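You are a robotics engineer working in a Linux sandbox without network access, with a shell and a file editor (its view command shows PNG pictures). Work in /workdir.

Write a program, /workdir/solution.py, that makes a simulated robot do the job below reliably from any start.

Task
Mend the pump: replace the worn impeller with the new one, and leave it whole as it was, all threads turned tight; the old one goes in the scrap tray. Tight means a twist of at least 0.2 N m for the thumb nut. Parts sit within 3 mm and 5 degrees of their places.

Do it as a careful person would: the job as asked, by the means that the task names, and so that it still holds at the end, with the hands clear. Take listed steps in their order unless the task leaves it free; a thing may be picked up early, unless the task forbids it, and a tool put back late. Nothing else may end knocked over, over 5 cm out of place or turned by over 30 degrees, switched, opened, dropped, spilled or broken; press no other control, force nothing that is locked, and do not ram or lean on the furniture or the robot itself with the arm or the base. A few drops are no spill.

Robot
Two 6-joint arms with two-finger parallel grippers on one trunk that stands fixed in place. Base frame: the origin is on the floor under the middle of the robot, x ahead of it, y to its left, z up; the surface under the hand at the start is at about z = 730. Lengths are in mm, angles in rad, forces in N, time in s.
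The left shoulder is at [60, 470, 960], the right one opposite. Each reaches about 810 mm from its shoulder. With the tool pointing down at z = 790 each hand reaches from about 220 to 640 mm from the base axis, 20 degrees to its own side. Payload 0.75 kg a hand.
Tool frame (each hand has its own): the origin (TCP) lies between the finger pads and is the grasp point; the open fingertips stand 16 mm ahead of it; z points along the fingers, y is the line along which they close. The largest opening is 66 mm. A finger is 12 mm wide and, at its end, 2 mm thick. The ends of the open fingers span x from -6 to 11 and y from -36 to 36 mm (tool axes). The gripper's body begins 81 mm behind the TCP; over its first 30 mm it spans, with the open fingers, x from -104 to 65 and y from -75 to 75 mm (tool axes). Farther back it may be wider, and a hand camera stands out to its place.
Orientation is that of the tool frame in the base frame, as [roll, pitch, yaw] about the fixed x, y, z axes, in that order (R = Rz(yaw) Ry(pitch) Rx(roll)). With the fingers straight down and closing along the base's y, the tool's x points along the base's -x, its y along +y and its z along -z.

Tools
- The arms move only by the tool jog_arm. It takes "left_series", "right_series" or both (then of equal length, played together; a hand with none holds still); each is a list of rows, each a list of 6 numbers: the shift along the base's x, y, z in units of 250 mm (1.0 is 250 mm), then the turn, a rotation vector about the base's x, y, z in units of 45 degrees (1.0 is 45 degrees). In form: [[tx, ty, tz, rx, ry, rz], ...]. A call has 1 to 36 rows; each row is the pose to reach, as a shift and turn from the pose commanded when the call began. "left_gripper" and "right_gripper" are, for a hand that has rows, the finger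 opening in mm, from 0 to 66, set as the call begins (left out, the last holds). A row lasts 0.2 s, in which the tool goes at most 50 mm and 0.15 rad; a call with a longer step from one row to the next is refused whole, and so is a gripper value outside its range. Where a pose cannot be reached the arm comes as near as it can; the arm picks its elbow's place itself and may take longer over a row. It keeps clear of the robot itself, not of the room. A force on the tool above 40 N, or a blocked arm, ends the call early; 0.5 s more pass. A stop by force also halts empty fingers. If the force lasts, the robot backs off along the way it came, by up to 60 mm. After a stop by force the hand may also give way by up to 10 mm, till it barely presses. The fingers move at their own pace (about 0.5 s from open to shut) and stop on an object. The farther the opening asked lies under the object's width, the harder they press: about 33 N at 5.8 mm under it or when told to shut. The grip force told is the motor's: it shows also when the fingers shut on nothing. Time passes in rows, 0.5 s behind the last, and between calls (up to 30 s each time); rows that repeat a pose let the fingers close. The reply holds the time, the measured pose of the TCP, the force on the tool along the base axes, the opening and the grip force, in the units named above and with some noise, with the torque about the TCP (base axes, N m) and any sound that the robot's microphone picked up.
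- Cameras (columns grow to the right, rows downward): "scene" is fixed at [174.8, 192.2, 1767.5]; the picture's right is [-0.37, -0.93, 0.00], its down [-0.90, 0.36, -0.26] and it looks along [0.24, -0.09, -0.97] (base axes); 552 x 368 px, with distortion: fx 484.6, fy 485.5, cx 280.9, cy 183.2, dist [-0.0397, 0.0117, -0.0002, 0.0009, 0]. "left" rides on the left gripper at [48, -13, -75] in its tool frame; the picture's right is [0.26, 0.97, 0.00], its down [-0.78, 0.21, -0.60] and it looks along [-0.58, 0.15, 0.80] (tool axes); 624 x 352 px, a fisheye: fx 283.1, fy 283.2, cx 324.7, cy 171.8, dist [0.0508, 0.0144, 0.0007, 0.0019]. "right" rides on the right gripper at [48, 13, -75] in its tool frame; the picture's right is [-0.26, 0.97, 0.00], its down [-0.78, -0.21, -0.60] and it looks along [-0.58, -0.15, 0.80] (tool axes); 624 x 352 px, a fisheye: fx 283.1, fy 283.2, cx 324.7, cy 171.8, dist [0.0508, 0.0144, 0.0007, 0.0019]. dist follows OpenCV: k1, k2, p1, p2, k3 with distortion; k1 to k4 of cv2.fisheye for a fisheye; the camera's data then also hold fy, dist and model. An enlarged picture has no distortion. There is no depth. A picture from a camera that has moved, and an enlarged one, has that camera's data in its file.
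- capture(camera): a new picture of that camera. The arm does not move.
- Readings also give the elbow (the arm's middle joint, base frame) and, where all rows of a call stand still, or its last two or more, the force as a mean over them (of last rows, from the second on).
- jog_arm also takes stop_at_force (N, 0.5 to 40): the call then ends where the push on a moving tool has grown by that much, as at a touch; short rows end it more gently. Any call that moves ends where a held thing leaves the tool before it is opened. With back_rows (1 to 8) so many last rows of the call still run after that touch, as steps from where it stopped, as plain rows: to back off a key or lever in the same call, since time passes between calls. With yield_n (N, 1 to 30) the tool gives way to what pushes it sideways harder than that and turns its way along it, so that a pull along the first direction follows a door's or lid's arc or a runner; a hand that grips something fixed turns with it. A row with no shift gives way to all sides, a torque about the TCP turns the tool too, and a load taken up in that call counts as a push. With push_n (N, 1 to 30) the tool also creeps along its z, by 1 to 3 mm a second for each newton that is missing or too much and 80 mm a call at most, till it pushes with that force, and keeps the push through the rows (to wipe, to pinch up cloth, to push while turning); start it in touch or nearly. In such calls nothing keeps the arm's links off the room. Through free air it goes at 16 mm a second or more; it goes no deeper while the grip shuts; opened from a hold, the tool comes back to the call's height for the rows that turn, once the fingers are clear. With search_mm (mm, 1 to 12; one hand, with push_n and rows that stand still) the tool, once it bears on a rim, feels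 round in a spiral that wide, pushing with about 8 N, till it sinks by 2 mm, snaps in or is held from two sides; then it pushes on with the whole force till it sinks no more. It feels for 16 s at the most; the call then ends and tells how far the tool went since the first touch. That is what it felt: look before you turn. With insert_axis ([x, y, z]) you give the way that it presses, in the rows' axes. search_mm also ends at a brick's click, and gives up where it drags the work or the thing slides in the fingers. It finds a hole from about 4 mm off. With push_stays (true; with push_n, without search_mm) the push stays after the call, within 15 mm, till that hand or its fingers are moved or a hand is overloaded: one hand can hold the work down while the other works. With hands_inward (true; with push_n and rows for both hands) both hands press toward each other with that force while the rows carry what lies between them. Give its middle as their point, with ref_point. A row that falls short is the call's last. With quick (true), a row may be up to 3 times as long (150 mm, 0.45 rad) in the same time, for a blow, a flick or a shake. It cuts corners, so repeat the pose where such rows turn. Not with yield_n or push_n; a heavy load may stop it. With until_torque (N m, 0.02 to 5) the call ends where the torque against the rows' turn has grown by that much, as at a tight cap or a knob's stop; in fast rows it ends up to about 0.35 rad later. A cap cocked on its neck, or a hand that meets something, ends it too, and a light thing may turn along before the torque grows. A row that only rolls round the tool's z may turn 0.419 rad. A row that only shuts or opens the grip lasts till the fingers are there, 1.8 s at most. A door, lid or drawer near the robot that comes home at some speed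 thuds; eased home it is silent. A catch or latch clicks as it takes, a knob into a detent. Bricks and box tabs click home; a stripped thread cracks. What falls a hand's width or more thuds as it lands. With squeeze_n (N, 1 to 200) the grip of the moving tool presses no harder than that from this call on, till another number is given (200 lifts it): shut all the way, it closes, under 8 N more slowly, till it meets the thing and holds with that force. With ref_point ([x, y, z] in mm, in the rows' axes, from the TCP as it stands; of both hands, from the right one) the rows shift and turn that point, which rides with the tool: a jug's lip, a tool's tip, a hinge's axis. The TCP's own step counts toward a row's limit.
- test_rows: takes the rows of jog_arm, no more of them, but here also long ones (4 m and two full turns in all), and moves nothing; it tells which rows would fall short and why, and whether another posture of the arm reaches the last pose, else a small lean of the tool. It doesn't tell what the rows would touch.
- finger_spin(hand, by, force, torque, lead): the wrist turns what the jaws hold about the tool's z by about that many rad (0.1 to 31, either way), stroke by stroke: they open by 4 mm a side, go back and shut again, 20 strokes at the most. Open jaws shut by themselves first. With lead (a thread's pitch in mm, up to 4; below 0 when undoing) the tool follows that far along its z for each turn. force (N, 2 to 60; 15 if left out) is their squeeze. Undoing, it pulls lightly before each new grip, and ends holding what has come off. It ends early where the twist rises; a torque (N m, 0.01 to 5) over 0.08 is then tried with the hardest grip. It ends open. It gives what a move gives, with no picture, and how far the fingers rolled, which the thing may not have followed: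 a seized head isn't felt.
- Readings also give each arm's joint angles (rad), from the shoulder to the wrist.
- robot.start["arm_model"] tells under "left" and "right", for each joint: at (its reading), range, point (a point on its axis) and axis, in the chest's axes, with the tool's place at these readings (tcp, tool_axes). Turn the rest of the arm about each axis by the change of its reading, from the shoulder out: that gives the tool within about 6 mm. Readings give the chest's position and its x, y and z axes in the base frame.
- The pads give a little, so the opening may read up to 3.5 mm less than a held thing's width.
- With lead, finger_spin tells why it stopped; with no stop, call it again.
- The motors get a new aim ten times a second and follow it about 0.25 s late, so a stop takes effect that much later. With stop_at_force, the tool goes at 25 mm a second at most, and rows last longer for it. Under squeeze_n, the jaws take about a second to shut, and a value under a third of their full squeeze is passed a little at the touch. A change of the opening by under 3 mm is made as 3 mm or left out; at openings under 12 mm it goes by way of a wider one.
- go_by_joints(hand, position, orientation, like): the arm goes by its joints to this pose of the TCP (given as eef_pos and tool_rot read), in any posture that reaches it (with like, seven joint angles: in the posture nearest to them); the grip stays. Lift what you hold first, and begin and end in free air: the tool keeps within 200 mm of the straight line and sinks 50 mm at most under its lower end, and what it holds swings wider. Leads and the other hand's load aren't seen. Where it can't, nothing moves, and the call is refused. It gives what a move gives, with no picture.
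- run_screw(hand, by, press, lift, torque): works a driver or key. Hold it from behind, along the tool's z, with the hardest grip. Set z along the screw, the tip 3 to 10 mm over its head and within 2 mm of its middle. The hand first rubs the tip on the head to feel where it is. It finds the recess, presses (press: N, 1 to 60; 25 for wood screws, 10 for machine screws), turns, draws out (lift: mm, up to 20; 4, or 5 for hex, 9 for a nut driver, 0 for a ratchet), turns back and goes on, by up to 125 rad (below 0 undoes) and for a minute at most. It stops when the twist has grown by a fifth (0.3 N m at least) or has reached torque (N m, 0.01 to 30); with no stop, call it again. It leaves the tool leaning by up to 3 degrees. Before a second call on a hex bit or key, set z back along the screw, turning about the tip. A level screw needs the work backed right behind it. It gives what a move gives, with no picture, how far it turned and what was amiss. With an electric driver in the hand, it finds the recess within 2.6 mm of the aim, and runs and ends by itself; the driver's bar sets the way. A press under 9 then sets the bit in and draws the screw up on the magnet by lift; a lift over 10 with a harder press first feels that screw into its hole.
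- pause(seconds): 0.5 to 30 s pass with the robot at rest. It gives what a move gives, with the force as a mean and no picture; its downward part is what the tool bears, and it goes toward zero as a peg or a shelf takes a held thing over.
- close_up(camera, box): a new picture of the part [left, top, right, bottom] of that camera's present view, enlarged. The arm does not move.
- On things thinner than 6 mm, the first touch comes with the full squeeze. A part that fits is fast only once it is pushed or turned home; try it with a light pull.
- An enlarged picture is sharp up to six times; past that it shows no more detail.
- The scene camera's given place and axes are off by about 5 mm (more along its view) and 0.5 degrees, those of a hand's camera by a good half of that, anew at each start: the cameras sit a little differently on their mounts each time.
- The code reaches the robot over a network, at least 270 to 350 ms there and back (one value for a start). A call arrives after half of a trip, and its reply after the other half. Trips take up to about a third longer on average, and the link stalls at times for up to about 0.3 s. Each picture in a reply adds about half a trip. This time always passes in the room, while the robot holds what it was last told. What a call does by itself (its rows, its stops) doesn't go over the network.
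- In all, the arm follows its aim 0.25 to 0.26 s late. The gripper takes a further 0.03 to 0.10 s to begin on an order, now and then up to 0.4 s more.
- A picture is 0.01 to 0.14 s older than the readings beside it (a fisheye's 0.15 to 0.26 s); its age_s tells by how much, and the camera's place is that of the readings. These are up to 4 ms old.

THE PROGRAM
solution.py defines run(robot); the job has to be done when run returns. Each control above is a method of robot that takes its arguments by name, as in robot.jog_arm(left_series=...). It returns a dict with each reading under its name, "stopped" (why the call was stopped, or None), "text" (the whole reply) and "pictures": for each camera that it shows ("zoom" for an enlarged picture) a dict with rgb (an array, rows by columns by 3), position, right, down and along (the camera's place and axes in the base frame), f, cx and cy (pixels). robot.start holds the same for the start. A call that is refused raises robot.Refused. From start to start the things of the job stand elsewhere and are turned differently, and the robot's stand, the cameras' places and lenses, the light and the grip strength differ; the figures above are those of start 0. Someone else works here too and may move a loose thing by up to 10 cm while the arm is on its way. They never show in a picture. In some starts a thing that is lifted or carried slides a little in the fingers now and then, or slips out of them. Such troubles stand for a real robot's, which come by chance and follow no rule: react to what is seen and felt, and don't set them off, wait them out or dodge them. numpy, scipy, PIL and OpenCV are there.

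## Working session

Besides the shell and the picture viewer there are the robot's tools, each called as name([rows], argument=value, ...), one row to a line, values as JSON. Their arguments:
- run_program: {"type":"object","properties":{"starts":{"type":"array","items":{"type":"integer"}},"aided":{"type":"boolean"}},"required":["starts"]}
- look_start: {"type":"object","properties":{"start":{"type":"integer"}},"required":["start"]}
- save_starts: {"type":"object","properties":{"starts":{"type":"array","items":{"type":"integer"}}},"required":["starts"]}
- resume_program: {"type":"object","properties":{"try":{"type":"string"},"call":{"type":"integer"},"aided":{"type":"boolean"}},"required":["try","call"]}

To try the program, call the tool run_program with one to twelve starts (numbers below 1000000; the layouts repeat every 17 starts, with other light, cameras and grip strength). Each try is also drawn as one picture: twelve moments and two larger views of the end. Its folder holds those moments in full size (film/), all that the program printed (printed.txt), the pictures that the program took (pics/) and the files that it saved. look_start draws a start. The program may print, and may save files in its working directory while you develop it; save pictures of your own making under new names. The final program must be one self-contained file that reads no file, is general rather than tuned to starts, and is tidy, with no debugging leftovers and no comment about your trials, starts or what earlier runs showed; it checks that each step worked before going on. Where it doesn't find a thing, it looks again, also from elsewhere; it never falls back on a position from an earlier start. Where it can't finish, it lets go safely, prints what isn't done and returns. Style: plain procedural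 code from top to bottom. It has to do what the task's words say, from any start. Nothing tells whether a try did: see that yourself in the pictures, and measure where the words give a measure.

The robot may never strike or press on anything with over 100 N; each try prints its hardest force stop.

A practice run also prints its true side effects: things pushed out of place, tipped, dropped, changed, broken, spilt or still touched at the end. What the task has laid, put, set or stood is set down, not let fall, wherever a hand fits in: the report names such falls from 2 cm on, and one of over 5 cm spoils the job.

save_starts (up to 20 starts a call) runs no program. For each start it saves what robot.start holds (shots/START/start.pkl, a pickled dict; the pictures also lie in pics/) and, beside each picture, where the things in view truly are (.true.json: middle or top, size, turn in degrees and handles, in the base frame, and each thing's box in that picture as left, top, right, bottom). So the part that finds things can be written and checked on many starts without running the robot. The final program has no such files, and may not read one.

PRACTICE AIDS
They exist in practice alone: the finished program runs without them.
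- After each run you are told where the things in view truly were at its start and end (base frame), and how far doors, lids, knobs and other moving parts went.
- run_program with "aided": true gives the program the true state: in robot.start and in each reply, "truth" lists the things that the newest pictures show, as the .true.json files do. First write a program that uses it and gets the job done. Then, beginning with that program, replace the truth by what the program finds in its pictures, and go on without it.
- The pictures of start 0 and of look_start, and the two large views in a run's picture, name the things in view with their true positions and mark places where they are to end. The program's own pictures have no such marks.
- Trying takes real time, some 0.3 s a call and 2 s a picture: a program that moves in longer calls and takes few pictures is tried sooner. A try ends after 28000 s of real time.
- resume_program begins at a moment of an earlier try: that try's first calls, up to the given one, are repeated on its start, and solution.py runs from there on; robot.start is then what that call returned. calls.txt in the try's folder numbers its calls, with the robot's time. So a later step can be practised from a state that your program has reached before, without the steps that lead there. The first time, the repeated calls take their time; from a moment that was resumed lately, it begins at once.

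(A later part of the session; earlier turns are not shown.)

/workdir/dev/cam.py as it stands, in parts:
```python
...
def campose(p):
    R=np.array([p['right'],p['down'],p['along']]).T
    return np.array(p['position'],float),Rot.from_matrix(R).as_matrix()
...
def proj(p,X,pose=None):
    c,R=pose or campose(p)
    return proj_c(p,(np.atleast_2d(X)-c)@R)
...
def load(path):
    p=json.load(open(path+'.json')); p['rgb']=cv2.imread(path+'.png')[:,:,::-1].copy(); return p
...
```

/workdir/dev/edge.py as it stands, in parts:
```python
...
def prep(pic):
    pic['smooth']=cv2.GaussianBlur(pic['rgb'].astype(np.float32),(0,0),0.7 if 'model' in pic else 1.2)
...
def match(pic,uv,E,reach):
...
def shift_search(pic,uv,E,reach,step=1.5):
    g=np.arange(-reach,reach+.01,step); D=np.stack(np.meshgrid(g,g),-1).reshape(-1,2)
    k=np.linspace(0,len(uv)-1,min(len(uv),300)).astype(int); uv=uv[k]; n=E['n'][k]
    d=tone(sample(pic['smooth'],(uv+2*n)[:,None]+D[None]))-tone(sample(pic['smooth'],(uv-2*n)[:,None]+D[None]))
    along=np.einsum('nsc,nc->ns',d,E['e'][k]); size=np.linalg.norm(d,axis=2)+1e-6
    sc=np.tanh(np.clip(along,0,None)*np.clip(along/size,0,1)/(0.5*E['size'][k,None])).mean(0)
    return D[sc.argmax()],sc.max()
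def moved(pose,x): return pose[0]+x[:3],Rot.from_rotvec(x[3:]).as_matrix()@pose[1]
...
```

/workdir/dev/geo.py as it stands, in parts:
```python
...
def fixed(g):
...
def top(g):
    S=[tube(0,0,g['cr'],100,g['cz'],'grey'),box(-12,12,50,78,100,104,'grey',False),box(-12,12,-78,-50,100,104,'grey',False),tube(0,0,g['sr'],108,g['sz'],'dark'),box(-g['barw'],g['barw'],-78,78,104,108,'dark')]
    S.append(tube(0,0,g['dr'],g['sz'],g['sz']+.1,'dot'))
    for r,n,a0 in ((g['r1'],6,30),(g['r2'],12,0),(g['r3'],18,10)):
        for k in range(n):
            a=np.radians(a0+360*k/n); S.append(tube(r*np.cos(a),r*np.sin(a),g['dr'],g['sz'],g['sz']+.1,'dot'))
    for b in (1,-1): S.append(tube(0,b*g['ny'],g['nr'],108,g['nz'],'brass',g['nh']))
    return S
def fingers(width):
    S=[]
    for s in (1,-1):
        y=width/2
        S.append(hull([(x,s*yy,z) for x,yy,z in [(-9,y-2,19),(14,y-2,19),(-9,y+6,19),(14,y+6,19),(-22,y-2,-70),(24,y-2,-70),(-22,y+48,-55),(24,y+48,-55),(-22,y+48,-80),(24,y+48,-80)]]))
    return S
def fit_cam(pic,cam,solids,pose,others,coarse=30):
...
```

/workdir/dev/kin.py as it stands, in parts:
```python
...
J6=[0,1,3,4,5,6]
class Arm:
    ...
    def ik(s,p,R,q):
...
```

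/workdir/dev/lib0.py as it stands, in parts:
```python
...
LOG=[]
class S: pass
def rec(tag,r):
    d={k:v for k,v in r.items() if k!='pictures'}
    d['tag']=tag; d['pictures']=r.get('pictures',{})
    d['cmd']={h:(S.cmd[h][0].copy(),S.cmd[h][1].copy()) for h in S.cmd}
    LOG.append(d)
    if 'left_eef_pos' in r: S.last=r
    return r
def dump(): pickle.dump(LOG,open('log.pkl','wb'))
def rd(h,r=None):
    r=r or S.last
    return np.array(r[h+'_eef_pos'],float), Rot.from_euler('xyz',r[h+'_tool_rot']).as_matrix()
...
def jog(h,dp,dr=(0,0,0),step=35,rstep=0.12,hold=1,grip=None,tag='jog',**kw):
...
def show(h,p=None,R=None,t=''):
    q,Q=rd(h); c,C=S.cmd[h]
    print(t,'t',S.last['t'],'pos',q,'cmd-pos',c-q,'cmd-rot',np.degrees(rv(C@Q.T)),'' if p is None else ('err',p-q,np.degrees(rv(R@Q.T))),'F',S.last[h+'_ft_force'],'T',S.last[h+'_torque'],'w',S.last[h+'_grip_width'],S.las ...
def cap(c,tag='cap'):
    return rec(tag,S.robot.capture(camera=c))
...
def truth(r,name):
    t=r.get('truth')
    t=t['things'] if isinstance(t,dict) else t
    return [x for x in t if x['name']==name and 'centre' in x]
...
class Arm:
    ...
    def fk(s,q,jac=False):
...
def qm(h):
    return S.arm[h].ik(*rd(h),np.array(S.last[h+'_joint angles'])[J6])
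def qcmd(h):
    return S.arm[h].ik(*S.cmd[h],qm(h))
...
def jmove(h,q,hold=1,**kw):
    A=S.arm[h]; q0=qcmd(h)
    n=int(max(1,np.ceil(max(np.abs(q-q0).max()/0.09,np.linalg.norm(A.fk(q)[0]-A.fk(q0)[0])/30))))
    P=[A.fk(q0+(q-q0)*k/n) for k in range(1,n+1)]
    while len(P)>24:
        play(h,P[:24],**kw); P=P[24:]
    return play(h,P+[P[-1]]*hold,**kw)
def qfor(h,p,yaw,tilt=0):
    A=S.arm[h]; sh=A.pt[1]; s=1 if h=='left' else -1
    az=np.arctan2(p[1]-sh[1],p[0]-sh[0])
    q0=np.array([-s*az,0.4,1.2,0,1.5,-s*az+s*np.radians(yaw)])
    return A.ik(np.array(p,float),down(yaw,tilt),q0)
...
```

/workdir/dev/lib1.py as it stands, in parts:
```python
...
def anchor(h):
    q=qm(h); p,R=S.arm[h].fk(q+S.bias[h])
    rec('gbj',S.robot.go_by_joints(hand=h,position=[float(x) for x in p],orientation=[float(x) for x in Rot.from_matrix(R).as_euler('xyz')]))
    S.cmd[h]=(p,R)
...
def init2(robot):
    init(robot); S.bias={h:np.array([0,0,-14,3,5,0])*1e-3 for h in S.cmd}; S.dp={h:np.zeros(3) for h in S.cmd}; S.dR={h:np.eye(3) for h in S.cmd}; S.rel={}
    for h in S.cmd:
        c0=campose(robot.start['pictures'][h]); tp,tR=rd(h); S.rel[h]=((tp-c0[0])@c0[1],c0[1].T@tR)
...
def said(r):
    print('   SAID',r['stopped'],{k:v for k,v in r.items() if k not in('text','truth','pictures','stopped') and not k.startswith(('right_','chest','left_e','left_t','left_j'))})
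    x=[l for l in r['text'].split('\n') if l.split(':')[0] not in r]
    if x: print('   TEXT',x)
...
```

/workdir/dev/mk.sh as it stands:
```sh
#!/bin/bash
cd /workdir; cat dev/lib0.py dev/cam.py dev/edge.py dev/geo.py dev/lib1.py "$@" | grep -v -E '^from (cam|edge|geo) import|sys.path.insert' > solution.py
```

View /workdir/dev/v.png

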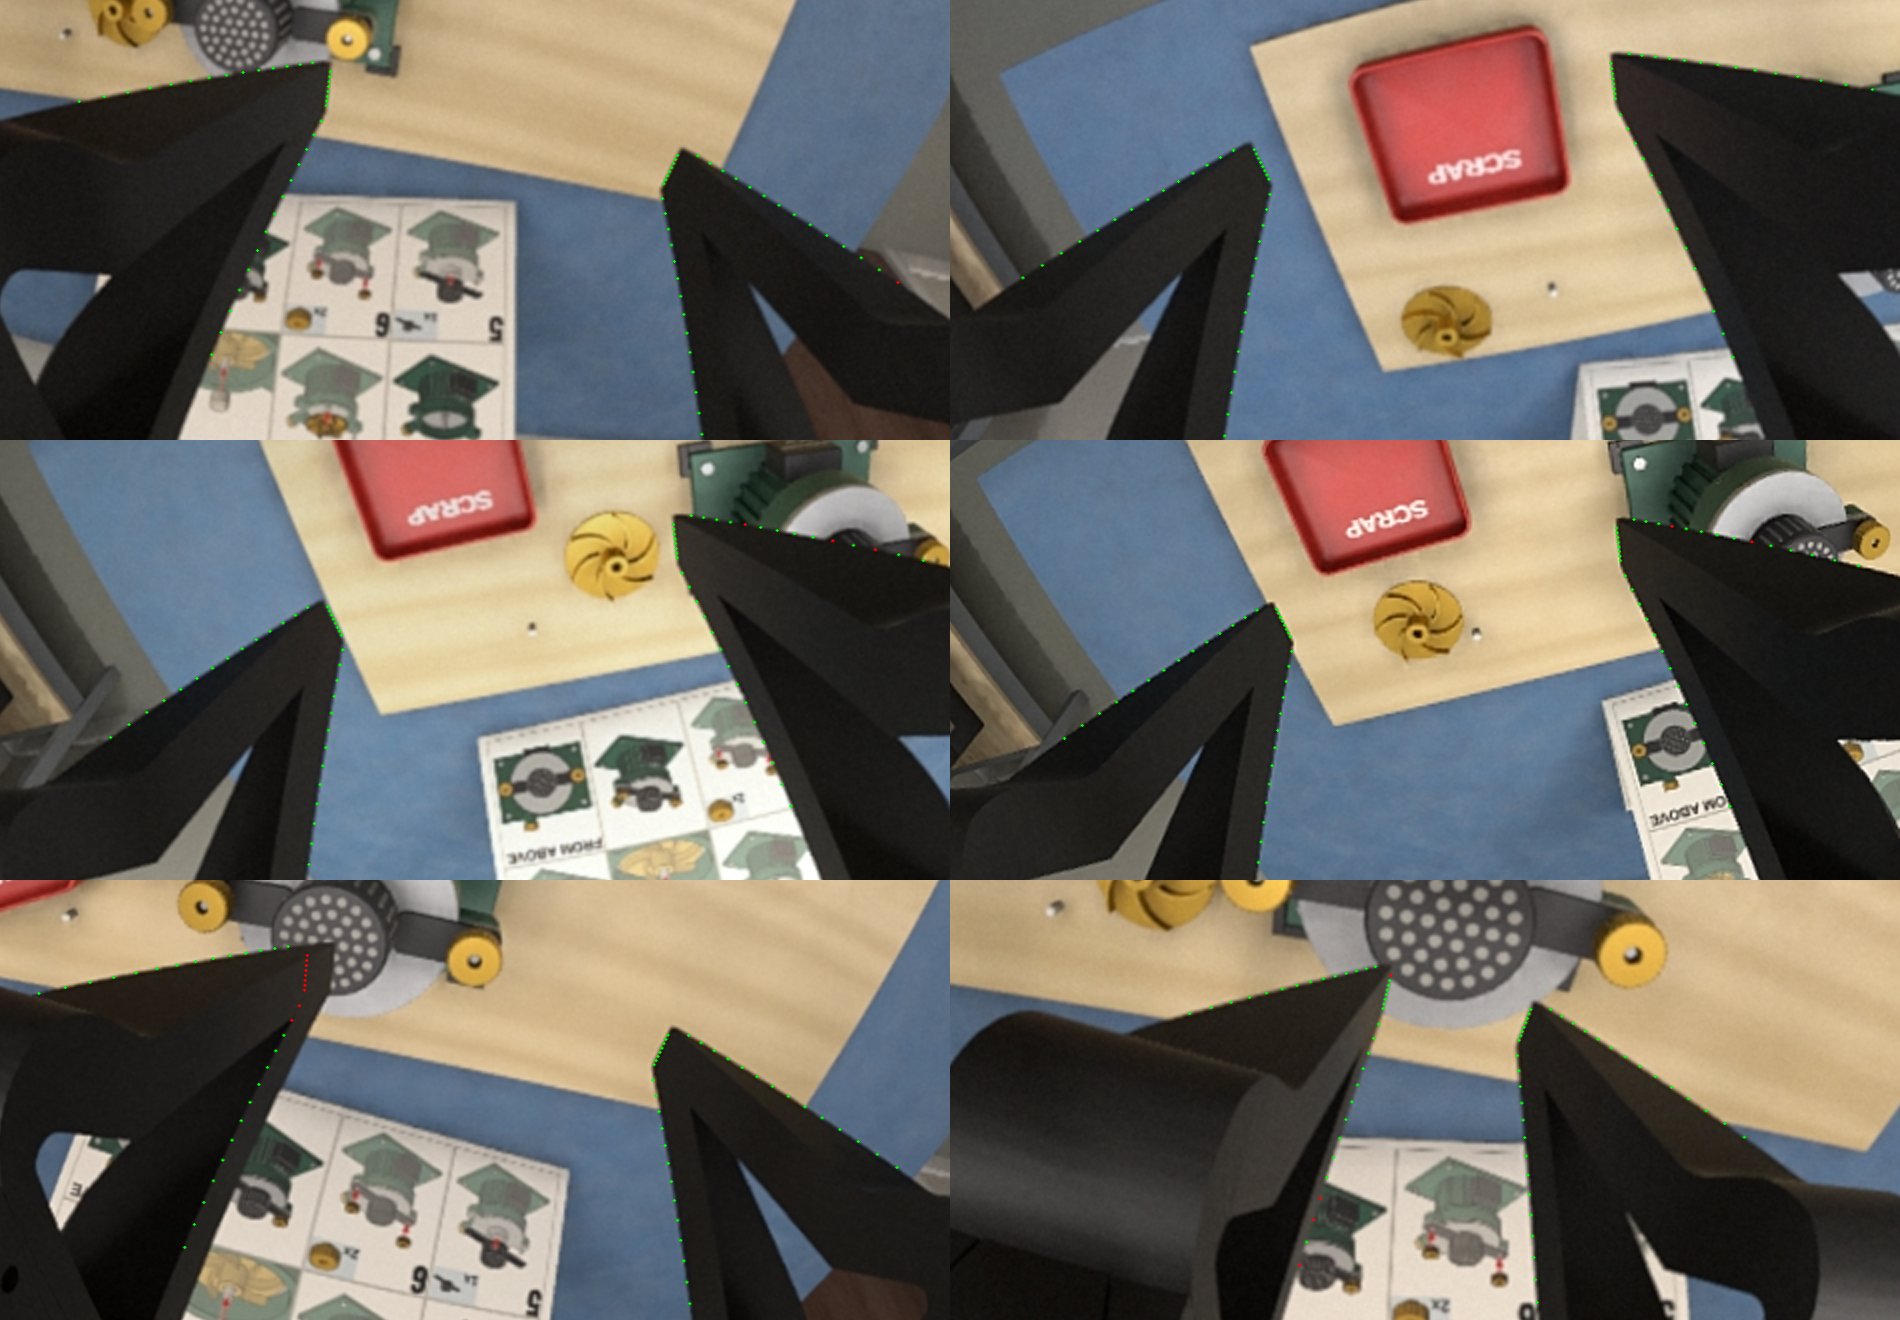

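```bash
cd /workdir; cat > dev/e5.py <<'E'
def run(robot):
  try:
    init2(robot)
    c=truth(robot.start,'pump cover')[0]['centre']; P=np.array([c[0],c[1],742.])
    h='left'; A=S.arm[h]; sh=A.pt[1]; az=np.degrees(np.arctan2(P[1]-sh[1],P[0]-sh[0])); u=np.array([np.cos(np.radians(az)),np.sin(np.radians(az)),0])
    for back,side,z,yaw,tilt in [(90,0,260,0,5),(40,0,190,0,5),(40,0,190,80,0),(40,0,190,-80,0),(140,0,190,0,25),(100,130,200,-60,0),(130,200,100,-70,0)]:
        p=P-back*u+side*np.array([-u[1],u[0],0])+[0,0,z]
        jmove(h,qfor(h,p,az+yaw,tilt)); cap(h)
    qa=qfor(h,P-130*u+200*np.array([-u[1],u[0],0])+[0,0,100],az); pa,Ra=A.fk(qa); jmove(h,qa)
    def pr(t): print(t,S.last['t'],np.round((qm(h)-qa)*1e3).astype(int),rd(h)[0]-pa)
    e=[float(x) for x in Rot.from_matrix(Ra).as_euler('xyz')]
    for i in range(4):
        jog(h,(0,0,30),hold=0); jog(h,(0,0,-30),step=15,hold=1); pr('jog')
    for i in range(4):
        jog(h,(0,0,30),hold=0); jog(h,(0,0,-30),step=4,hold=1); pr('slow')
    for i in range(4):
        jog(h,(0,0,30),hold=0); rec('gbj',robot.go_by_joints(hand=h,position=[float(x) for x in pa],orientation=e)); S.cmd[h]=(pa,Ra); pr('gbj')
  finally: dump()
E
dev/mk.sh dev/e5.py
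```

```text
(no output)
```

run_program(starts=[2,4,9,16], aided=true)

```text
start 2: the program ran to its end; ended at 68 s after 40 calls; force stops 0; side effects: none; picture: runs/007_start2/film.png
truly, at the start (base frame, mm): new impeller middle [617.0, -195.0, 753.0], turned 136.0 degrees; pump cover middle [529.0, 130.0, 852.0], turned -90.0 degrees; inlet strainer middle [529.0, 130.0, 863.0], turned -90.0 degrees; thumb nut middle [529.0, 196.0, 858.0], turned -90.0 degrees; thumb nut middle [529.0, 64.0, 858.0], turned -90.0 degrees; scrap tray top [439.0, -140.0, 746.0], turned -90.0 degrees; scrap tray middle [439.0, -140.0, 754.0], turned -90.0 degrees; coolant pump middle [536.0, 130.0, 802.0], turned -90.0 degrees; pump board middle [509.0, 130.0, 742.0], turned -90.0 degrees
truly, at the end (base frame, mm): new impeller middle [617.0, -195.0, 753.0], turned 136.0 degrees; pump cover middle [529.0, 130.0, 852.0], turned -90.0 degrees; inlet strainer middle [529.0, 130.0, 863.0], turned -90.0 degrees; thumb nut middle [529.0, 196.0, 858.0], turned -90.0 degrees; thumb nut middle [529.0, 64.0, 858.0], turned -90.0 degrees; scrap tray top [439.0, -140.0, 746.0], turned -90.0 degrees; coolant pump middle [536.0, 130.0, 802.0], turned -90.0 degrees; pump board middle [509.0, 130.0, 742.0], turned -90.0 degrees; scrap tray middle [439.0, -140.0, 754.0], turned -90.0 degrees; leaflet middle [838.0, 109.0, 863.0], turned -99.0 degrees
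jog 38.0 [  1 -12   6  -5  -2   1] [-0.14  0.47  4.1 ]
jog 40.4 [  0 -12  10  -4  -2  -2] [-1.34  0.87  3.1 ]
jog 42.8 [  2 -12   6  -6   1   2] [-0.54  0.47  4.5 ]
jog 45.2 [  2 -13   7  -4  -2   1] [-0.54  0.17  4.4 ]
slow 48.7 [  2 -14  10  -5  -3   2] [-0.84  0.37  4.4 ]
slow 52.3 [  2 -13   9  -4  -3   0] [-0.74  0.17  4.2 ]
slow 55.9 [  1 -13   8  -5  -1   1] [-1.04  0.47  4.2 ]
slow 59.5 [  2 -13   7  -5  -1   1] [-0.44  0.07  4.8 ]
gbj 61.5 [ 2  3  0 -3  4  2] [-1.04 -0.13 -1.5 ]
gbj 63.6 [ 2  3  1 -3  3  1] [-1.34 -0.03 -1.7 ]
gbj 65.6 [ 1  4  0 -3  3  1] [-1.04 -0.03 -1.7 ]
gbj 67.7 [ 2  3 -1 -3  5  2] [-0.94 -0.13 -1.1 ]

start 4: the program ran to its end; ended at 68 s after 40 calls; force stops 0; side effects: none; picture: runs/007_start4/film.png
truly, at the start (base frame, mm): new impeller middle [446.0, -21.0, 753.0], turned -179.0 degrees; pump cover middle [429.0, 130.0, 852.0], turned -90.0 degrees; inlet strainer middle [429.0, 130.0, 863.0], turned -90.0 degrees; thumb nut middle [429.0, 196.0, 858.0], turned -90.0 degrees; thumb nut middle [429.0, 64.0, 858.0], turned -90.0 degrees; scrap tray top [339.0, -140.0, 746.0], turned -90.0 degrees; coolant pump middle [436.0, 130.0, 802.0], turned -90.0 degrees; pump board middle [409.0, 130.0, 742.0], turned -90.0 degrees; scrap tray middle [339.0, -140.0, 754.0], turned -90.0 degrees
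truly, at the end (base frame, mm): new impeller middle [446.0, -21.0, 753.0], turned -179.0 degrees; pump cover middle [429.0, 130.0, 852.0], turned -90.0 degrees; inlet strainer middle [429.0, 130.0, 863.0], turned -90.0 degrees; thumb nut middle [429.0, 196.0, 858.0], turned -90.0 degrees; thumb nut middle [429.0, 64.0, 858.0], turned -90.0 degrees; scrap tray top [339.0, -140.0, 746.0], turned -90.0 degrees; coolant pump middle [436.0, 130.0, 802.0], turned -90.0 degrees; pump board middle [409.0, 130.0, 742.0], turned -90.0 degrees; scrap tray middle [339.0, -140.0, 754.0], turned -90.0 degrees; leaflet middle [714.0, 31.0, 863.0], turned -87.0 degrees
jog 37.1 [ -9 -15   1  22  13 -23] [-1.02  0.53  6.2 ]
jog 39.6 [-10 -15  -1  25  15 -25] [-0.82  0.33  6.6 ]
jog 42.1 [-10 -15   0  24  15 -24] [-1.12  0.43  6.5 ]
jog 44.5 [-10 -16   1  25  14 -25] [-1.22  0.53  6.6 ]
slow 48.2 [-11 -13  -1  24  14 -23] [-0.72  0.63  6.  ]
slow 51.8 [-10 -15   0  23  13 -22] [-0.72  0.53  6.3 ]
slow 55.5 [-10 -14  -1  22  12 -21] [-0.32  0.53  6.  ]
slow 59.1 [ -9 -14  -2  21  14 -20] [-0.42  0.53  6.4 ]
gbj 61.3 [-3  0  1  3  2 -1] [-0.62  0.83 -0.4 ]
gbj 63.5 [-2  1  0  3  3 -3] [-0.42  0.63 -0.3 ]
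gbj 65.6 [-2  1 -1  3  3 -3] [-0.32  0.63 -0.4 ]
gbj 67.8 [-1  1  0  3  3 -2] [-0.52  0.33 -0.2 ]

start 9: the program ran to its end; ended at 67 s after 40 calls; force stops 0; side effects: none; picture: runs/007_start9/film.png
truly, at the start (base frame, mm): new impeller middle [478.0, -239.0, 753.0], turned -119.0 degrees; pump cover middle [379.0, 80.0, 852.0], turned -90.0 degrees; inlet strainer middle [379.0, 80.0, 863.0], turned -90.0 degrees; thumb nut middle [379.0, 146.0, 858.0], turned -90.0 degrees; thumb nut middle [379.0, 14.0, 858.0], turned -90.0 degrees; scrap tray top [457.0, -76.0, 746.0], turned -179.0 degrees; coolant pump middle [386.0, 80.0, 802.0], turned -90.0 degrees; pump board middle [359.0, 80.0, 742.0], turned -90.0 degrees; scrap tray middle [457.0, -76.0, 754.0], turned -179.0 degrees; leaflet middle [670.0, 64.0, 863.0], turned -99.0 degrees
truly, at the end (base frame, mm): new impeller middle [478.0, -239.0, 753.0], turned -119.0 degrees; pump cover middle [379.0, 80.0, 852.0], turned -90.0 degrees; inlet strainer middle [379.0, 80.0, 863.0], turned -90.0 degrees; thumb nut middle [379.0, 146.0, 858.0], turned -90.0 degrees; thumb nut middle [379.0, 14.0, 858.0], turned -90.0 degrees; scrap tray top [457.0, -76.0, 746.0], turned -179.0 degrees; coolant pump middle [386.0, 80.0, 802.0], turned -90.0 degrees; pump board middle [359.0, 80.0, 742.0], turned -90.0 degrees; scrap tray middle [457.0, -76.0, 754.0], turned -179.0 degrees; leaflet middle [670.0, 64.0, 863.0], turned -99.0 degrees
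jog 36.8 [-11 -13 -10  26  25 -24] [0.4  0.15 8.2 ]
jog 39.3 [-10 -13  -6  23  18 -20] [0.2  0.35 7.  ]
jog 41.7 [-11 -21  11  24   9 -22] [-3.1   1.85  6.  ]
jog 44.1 [-11 -16   0  25  15 -24] [-0.7   1.05  6.8 ]
slow 47.7 [ -9 -15  -5  24  19 -21] [-0.3   0.05  7.5 ]
slow 51.4 [ -9 -17  -4  24  21 -20] [-0.7   0.15  8.5 ]
slow 55.0 [-10 -14  -4  25  17 -21] [-0.2   0.15  6.9 ]
slow 58.6 [ -9 -15  -5  24  20 -21] [-0.4  -0.05  7.6 ]
gbj 60.7 [-3 -1  1  3  3 -3] [-0.6   1.25  0.1 ]
gbj 62.8 [-2  0 -2  3  5 -3] [-0.1   0.65  0.3 ]
gbj 64.9 [ 0  1 -2  2  5 -1] [-0.6  -0.15  0.  ]
gbj 67.0 [ 2  2 -3  2  6  2] [-0.8  -1.05 -0.1 ]

start 16: the program ran to its end; ended at 72 s after 40 calls; force stops 0; side effects: none; picture: runs/007_start16/film.png
truly, at the start (base frame, mm): new impeller middle [523.0, -236.0, 753.0], turned 24.0 degrees; pump cover middle [429.0, 80.0, 852.0], turned -90.0 degrees; inlet strainer middle [429.0, 80.0, 863.0], turned -90.0 degrees; thumb nut middle [429.0, 146.0, 858.0], turned -90.0 degrees; thumb nut middle [429.0, 14.0, 858.0], turned -90.0 degrees; scrap tray top [339.0, -190.0, 746.0], turned -90.0 degrees; coolant pump middle [436.0, 80.0, 802.0], turned -90.0 degrees; scrap tray middle [339.0, -190.0, 754.0], turned -90.0 degrees; pump board middle [409.0, 80.0, 742.0], turned -90.0 degrees; leaflet middle [715.0, 96.0, 863.0], turned -99.0 degrees
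truly, at the end (base frame, mm): new impeller middle [523.0, -236.0, 753.0], turned 24.0 degrees; pump cover middle [429.0, 80.0, 852.0], turned -90.0 degrees; inlet strainer middle [429.0, 80.0, 863.0], turned -90.0 degrees; thumb nut middle [429.0, 146.0, 858.0], turned -90.0 degrees; thumb nut middle [429.0, 14.0, 858.0], turned -90.0 degrees; scrap tray top [339.0, -190.0, 746.0], turned -90.0 degrees; coolant pump middle [436.0, 80.0, 802.0], turned -90.0 degrees; pump board middle [409.0, 80.0, 742.0], turned -90.0 degrees; scrap tray middle [339.0, -190.0, 754.0], turned -90.0 degrees; leaflet middle [715.0, 96.0, 863.0], turned -99.0 degrees
jog 38.8 [ -7 -14  -3  22  18 -21] [-1.13  0.01  7.  ]
jog 41.4 [ -9 -18   1  23  17 -21] [-1.53  0.71  7.9 ]
jog 44.2 [ -9 -15  -3  23  18 -21] [-0.73  0.61  7.7 ]
jog 46.9 [-10 -18   2  23  16 -22] [-1.53  1.01  7.6 ]
slow 50.7 [ -9 -14  -3  23  17 -21] [-0.53  0.51  7.  ]
slow 54.4 [-10 -17   0  23  16 -22] [-1.13  0.91  7.5 ]
slow 58.3 [ -9 -16  -1  23  18 -21] [-0.93  0.71  7.7 ]
slow 62.1 [-10 -16  -3  23  18 -22] [-0.63  0.91  7.8 ]
gbj 64.4 [-5  1  0  4  7 -8] [-0.73  1.91 -0.3 ]
gbj 66.8 [-3  3 -4  3  7 -5] [-0.23  1.01 -0.5 ]
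gbj 69.1 [-3  4 -4  3  7 -5] [-0.23  0.81 -0.9 ]
gbj 71.4 [-2  1  0  2  6 -3] [-0.83  1.01 -0.4 ]
```

```bash
cd /workdir/runs/; ls -ld --time-style=full-iso $(ls | tail -4)
```

```text
drwxr-xr-x 4 agent agent 4096 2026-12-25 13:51:16.919568813 +0000 007_start16
drwxr-xr-x 4 agent agent 4096 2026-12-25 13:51:21.087569012 +0000 007_start2
drwxr-xr-x 4 agent agent 4096 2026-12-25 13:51:16.115568774 +0000 007_start4
drwxr-xr-x 4 agent agent 4096 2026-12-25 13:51:25.699569233 +0000 007_start9
```

```bash
cd /workdir; cat >> dev/geo.py <<'E'
def finger_edges(pic,cam,w):
    P,T,I=[],[],[]
    for s in (1,-1):
        for a,b,n in [((9.24,2.86,13.4),(17.24,20.06,-26.6),14),((-1.63,0.15,13.4),(-17.1,4.45,-29.6),14),((7.3,0,15.4),(0.6,0,15.4),8)]:
            a,b=[np.array([v[0],s*(w/2+v[1]),v[2]]) for v in (a,b)]
            P.append(np.linspace(a,b,n)); T.append(np.tile(b-a,(n,1))); I.append(np.tile([3,s*(w/2+4),0],(n,1)))
    P,T,I=np.vstack(P),np.vstack(T),np.vstack(I)
    uv=proj(pic,P,cam); t=proj(pic,P+T*.01,cam)-uv
    n=np.c_[t[:,1],-t[:,0]]/np.linalg.norm(t,axis=1)[:,None]
    n*=np.sign(((uv-proj(pic,I,cam))*n).sum(1))[:,None]
    return dict(P=P,n=n,e=np.tile([1.,0,0],(len(P),1)),size=np.full(len(P),1.))
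def fit_mount(pics,cam0):
    x=np.zeros(6); SG=np.array([2.5,2.5,2.5,.004,.004,.004])
    for reach in (14,6,3,2):
        M=[]
        for pic,w in pics:
            c=moved(cam0,x); E=finger_edges(pic,c,w); uv=proj(pic,E['P'],c)
            if reach==14: uv=uv+shift_search(pic,uv,E,14)[0]
            M.append((E,)+match(pic,uv,E,min(reach,8)))
        f=lambda x:np.concatenate([((proj(pic,E['P'],moved(cam0,x))-t)*E['n']).sum(1) for (pic,_),(E,t,_) in zip(pics,M)])
        w=np.concatenate([m[2] for m in M])
        for it in range(8):
            r=f(x); J=np.array([(f(x+h)-r)/h.max() for h in np.diag([.01]*3+[1e-4]*3)]).T
            sg=max(0.5,reach*2*0.55**it); ww=w/(1+(r/sg)**2)**2/len(pics)/.25
            x=x+np.linalg.solve(J.T@(J*ww[:,None])+np.diag(SG**-2),-J.T@(ww*r)-x/SG**2)
    return x,np.mean((w>0)&(abs(f(x))<1))
E
cat > dev/a7.py <<'E'
import pickle,sys; sys.path.insert(0,'dev')
from geo import *
from kin import *
from scipy.optimize import least_squares
ALL=[]
for run in ['004_start0','007_start2','007_start4','007_start9','007_start16']:
    L=pickle.load(open(f'runs/{run}/log.pkl','rb')); A=Arm(L[0],'left')
    c=[t for t in L[0]['truth'] if t['name']=='pump cover'][0]['centre']
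    pose=(np.array([c[0],c[1],742.]),np.eye(3)); SO=fixed(G)+top(G); V=[]
    for l in L:
        if 'left_eef_pos' in l: last=l
        if l['tag']=='cap':
            pic=l['pictures']['left']; prep(pic); V.append((pic,last))
    pic=L[0]['pictures']['left']; c0=campose(pic); tp,tR=np.array(L[0]['left_eef_pos']),Rot.from_euler('xyz',L[0]['left_tool_rot']).as_matrix()
    nom=((c0[0]-tp)@tR,tR.T@c0[1])
    x,q=fit_mount([(p,66) for p,_ in V[:7]],nom); mount=moved(nom,x)
    print(run,'mount',x[:3],np.degrees(x[3:]),q,'nom',nom[0])
    rel=(-mount[0]@mount[1],mount[1].T); O=[]
    for pic,last in V:
        c0=campose(pic); tR=c0[1]@nom[1].T; tp=c0[0]-tR@nom[0]
        cam,E,tgt,w,q=fit_cam(pic,(tp+tR@mount[0],tR@mount[1]),SO,pose,[(fingers(66),rel)],45)
        qq=A.ik(tp,tR,np.array(last['left_joint angles'])[J6]); T=(cam[0]+cam[1]@rel[0],cam[1]@rel[1])
        if len(w)>250 and q>0.5: O.append((qq,T)); ALL.append((run,pic,cam,rel))
        if run!='004_start0': print('   ',len(w),round(q,2),'dTCP',T[0]-tp,'drot',np.degrees(Rot.from_matrix(T[1]@tR.T).as_rotvec()),tp-last['left_eef_pos'])
    def f(v):
        r=[]
        for qq,T in O:
            p,R=A.fk(qq+v[:6]); r+=[(p+R@v[6:9]+v[9:12]-T[0])/.4,Rot.from_matrix(R@T[1].T).as_rotvec()/.003]
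        return np.concatenate(r+[v[:6]/.05,v[6:9]/2,v[9:12]/3])
    r=least_squares(f,np.zeros(12)); print('  delta deg',np.degrees(r.x[:6]),'tool',r.x[6:9],'base',r.x[9:]); e=r.fun[:-12].reshape(-1,6)*([.4]*3+[.17]*3); print('  rms',np.sqrt((e**2).mean(0)))
pickle.dump(ALL,open('dev/fit2.pkl','wb'))
E
python3 dev/a7.py
```

```text
004_start0 mount [ 1.15  0.06 -2.74] [-0.15  0.07 -0.09] 0.9583333333333334 nom [ 47.65 -13.31 -74.12]
  delta deg [ 0.06 -0.27  0.4  -0.27  0.22 -2.05] tool [-0.88 -0.68  1.4 ] base [1.41 0.31 1.33]
  rms [0.25 0.22 0.47 0.11 0.13 0.12]
007_start2 mount [-1.07  1.77  4.43] [-0.18  0.1  -0.21] 0.9682539682539683 nom [ 46.75 -13.87 -73.78]
    628 0.71 dTCP [ 1.79  1.09 -1.29] drot [ 5.28 -2.14 -5.76] [0.89 0.21 0.49]
    560 0.62 dTCP [ 1.45 -0.85 -1.58] drot [ 5.36 -2.25 -6.03] [ 0.98  0.78 -0.18]
    393 0.23 dTCP [2.36 4.34 5.26] drot [ 0.51 -2.41 -3.47] [-0.54 -1.3  -0.48]
    390 0.67 dTCP [-1.37  0.75 -0.9 ] drot [ 4.75 -1.68 -5.87] [ 2.91  0.09 -0.04]
    742 0.27 dTCP [-4.07 -0.59 -0.9 ] drot [ 0.26 -0.76 -5.56] [0.2  1.01 0.03]
    744 0.77 dTCP [-1.49  0.94  0.09] drot [ 5.09 -0.64 -6.35] [ 2.9   0.19 -0.25]
    169 0.65 dTCP [-2.88  0.12  0.63] drot [ 4.69  0.02 -7.42] [ 2.58 -0.13 -0.25]
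  delta deg [ 1.64  0.1  -0.24 -5.16  1.36 -3.9 ] tool [-1.52 -1.11  0.68] base [ 1.83 -2.65 -1.26]
  rms [0.23 0.25 0.71 0.12 0.14 0.06]
007_start4 mount [ 2.3   0.61 -1.06] [-0.09  0.08  0.1 ] 0.9603174603174603 nom [ 47.01 -13.77 -73.78]
    706 0.74 dTCP [-0.51  4.24  1.47] drot [0.39 1.95 1.45] [ 0.76  1.   -0.61]
    559 0.64 dTCP [-0.13  3.59  0.92] drot [0.4  1.95 1.44] [ 1.07  0.53 -0.46]
    394 0.7 dTCP [0.78 5.56 1.48] drot [0.82 1.92 1.69] [ 0.06 -1.15 -0.05]
    430 0.7 dTCP [-2.26  4.49  2.51] drot [0.62 2.17 1.6 ] [ 2.73 -0.01 -0.46]
    729 0.65 dTCP [ 0.88  2.46 -0.18] drot [0.33 2.49 1.52] [ 0.89  0.85 -0.92]
    748 0.75 dTCP [-2.62  2.38  1.2 ] drot [0.01 2.24 1.64] [ 2.55  0.58 -0.42]
    292 0.6 dTCP [-3.11  1.38  2.02] drot [-0.22  2.18  1.84] [ 2.39  0.   -0.73]
  delta deg [-0.46  0.07 -0.52  0.92  2.38  0.91] tool [-1.36 -0.66  1.18] base [3.1  0.98 0.68]
  rms [0.18 0.33 0.41 0.12 0.15 0.09]
007_start9 mount [-0.72  1.6   0.91] [ 0.1   0.06 -0.11] 0.9384920634920635 nom [ 49.18 -12.09 -74.14]
    762 0.68 dTCP [-2.19 -1.34  1.48] drot [-2.09  0.42 -0.38] [-0.67 -0.32 -0.16]
    594 0.6 dTCP [-1.58 -1.82  1.35] drot [-1.96  0.46 -0.21] [-0.66 -0.23 -0.21]
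    497 0.62 dTCP [-2.87 -2.65  1.04] drot [-1.69  0.44 -0.07] [ 0.39  0.41 -0.07]
    369 0.73 dTCP [-0.78 -2.72  1.44] drot [-1.86  0.8  -0.01] [-1.84  0.21 -0.41]
    739 0.63 dTCP [-0.57 -1.39  3.51] drot [-1.33  0.21  0.44] [-0.88 -0.16 -0.05]
    748 0.76 dTCP [ 0.79 -1.82  1.35] drot [-1.94  0.25  0.04] [-1.95  0.18 -0.36]
    354 0.52 dTCP [ 1.27 -2.93  1.62] drot [-1.48 -0.34  0.15] [-1.95  0.29 -0.42]
  delta deg [-0.27 -0.01 -0.01  1.66 -0.97 -0.86] tool [0.75 0.78 1.09] base [-1.59  1.94  2.34]
  rms [0.26 0.6  0.4  0.17 0.15 0.12]
007_start16 mount [-2.58 -0.79 -1.67] [-0.11  0.08  0.11] 0.9742063492063492 nom [ 46.79 -12.34 -73.58]
    751 0.71 dTCP [-4.45 -3.81  2.33] drot [-3.83  0.79 -1.07] [0.23 1.19 0.1 ]
    611 0.62 dTCP [-3.47 -3.72  2.48] drot [-3.64  0.77 -0.56] [ 0.45  0.56 -0.15]
    433 0.65 dTCP [-4.17 -2.11  1.72] drot [-3.6   0.98 -0.57] [ 0.56 -1.24  0.32]
    338 0.8 dTCP [-5.65 -4.82  2.54] drot [-3.67  1.09 -0.6 ] [1.91 1.62 0.01]
    745 0.66 dTCP [-1.25 -2.54  5.41] drot [-2.55  0.17  0.55] [-0.01  1.16 -0.69]
    756 0.75 dTCP [-3.38 -3.87  1.36] drot [-3.86  0.12 -0.39] [1.52 1.35 0.05]
    374 0.62 dTCP [-2.54 -3.03  2.16] drot [-3.34 -0.76  0.39] [ 1.63  1.96 -0.52]
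  delta deg [-1.03 -0.19 -0.03  3.39 -1.58 -2.39] tool [-1.39  0.48  2.25] base [-7.35  2.96  2.01]
  rms [0.19 0.42 0.45 0.13 0.11 0.09]
```

```bash
cd /workdir; cat > dev/a8.py <<'E'
import pickle,sys; sys.path.insert(0,'dev')
from geo import *
from kin import *
for run in ['004_start0','007_start2','007_start4','007_start9','007_start16']:
    L=pickle.load(open(f'runs/{run}/log.pkl','rb')); A=Arm(L[0],'left'); M=[];Y=[];RR=[];FK=[]
    for l in L:
        if 'left_eef_pos' in l: last=l
        if l['tag'] in('cap','start'):
            c,C=campose(l['pictures']['left']); tp,tR=np.array(last['left_eef_pos']),Rot.from_euler('xyz',last['left_tool_rot']).as_matrix()
            M.append(np.c_[tR,np.eye(3)]); Y.append(c-tp); RR.append(Rot.from_matrix(tR.T@C))
        if 'left_eef_pos' in l: FK.append(A.fk(np.array(l['left_joint angles'])[J6])[0]-l['left_eef_pos'])
    x=np.linalg.lstsq(np.vstack(M),np.concatenate(Y),rcond=None)[0]; r=(np.vstack(M)@x-np.concatenate(Y)).reshape(-1,3)
    RR=Rot.concatenate(RR); m=RR.mean()
    print(run,x,'res',r.std(0),'rot',np.degrees(m.as_rotvec()),np.degrees((RR*m.inv()).as_rotvec()).std(0),'fk',np.mean(FK,0),np.std(FK,0))
E
python3 dev/a8.py
```

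```text
004_start0 [ 48.21 -12.67 -74.59   0.71  -0.76  -0.6 ] res [0.13 0.14 0.18] rot [-31.14 -24.05  72.46] [0.05 0.04 0.06] fk [ 0.01  0.08 -0.  ] [0.23 0.29 0.34]
007_start2 [ 48.07 -13.   -75.61   1.31  -0.94  -1.89] res [0.21 0.21 0.33] rot [-31.22 -24.03  72.37] [0.06 0.08 0.08] fk [0.11 0.18 0.04] [0.29 0.28 0.32]
007_start4 [ 48.39 -12.85 -74.5    1.46  -0.9   -0.98] res [0.1  0.14 0.17] rot [-31.14 -23.93  72.45] [0.09 0.05 0.03] fk [0.07 0.03 0.12] [0.26 0.29 0.27]
007_start9 [ 48.29 -12.66 -74.92  -0.83   0.65  -1.06] res [0.13 0.11 0.15] rot [-31.18 -23.97  72.4 ] [0.03 0.04 0.04] fk [ 0.05 -0.04  0.  ] [0.24 0.24 0.28]
007_start16 [ 48.23 -12.74 -74.55   1.54   0.12  -0.94] res [0.13 0.24 0.23] rot [-31.16 -23.94  72.36] [0.05 0.03 0.02] fk [ 0.07 -0.01  0.09] [0.29 0.24 0.33]
```

```bash
cd /workdir; cat > dev/e6.py <<'E'
def run(robot):
  try:
    init2(robot)
    for h in ('left','right'):
        S.bias[h]=np.zeros(6); anchor(h)
    for h,s in (('right',-1),('left',1)):
      for r,z,tilt in [(300,900,0),(400,960,0),(490,900,0),(570,900,0),(610,890,12),(560,800,0),(450,800,0),(340,800,0)]:
        q=qfor(h,np.array([60+r,s*470,z]),0,tilt)
        jmove(h,q-0.03,hold=0)
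        for sg in (1,-1):
            jmove(h,q+sg*0.02,hold=0); jmove(h,q+sg*0.03,tag='lead')
            LOG[-1]['lead']=(h,sg,qm(h),qcmd(h)-qm(h))
      jmove(h,qfor(h,np.array([400,s*470,900]),0))
    c=truth(robot.start,'pump cover')[0]['centre']; h='left'
    p=np.array([c[0]-50,c[1]+200,800.]); jmove(h,qfor(h,p+[0,0,100],-30),grip=0); jmove(h,qfor(h,p-[0,0,25],-30))
    for k in range(12):
        r=jog(h,(0,0,-4),hold=2); show(h); print('    ',r.get('left_mean force'))
        if r['stopped'] or r['left_ft_force'][2]>25: break
    jog(h,(0,0,50))
    r=jog(h,(0,0,-50),step=4,stop_at_force=5); show(h); said(r)
  finally: dump()
E
dev/mk.sh dev/e6.py
```

```text
(no output)
```

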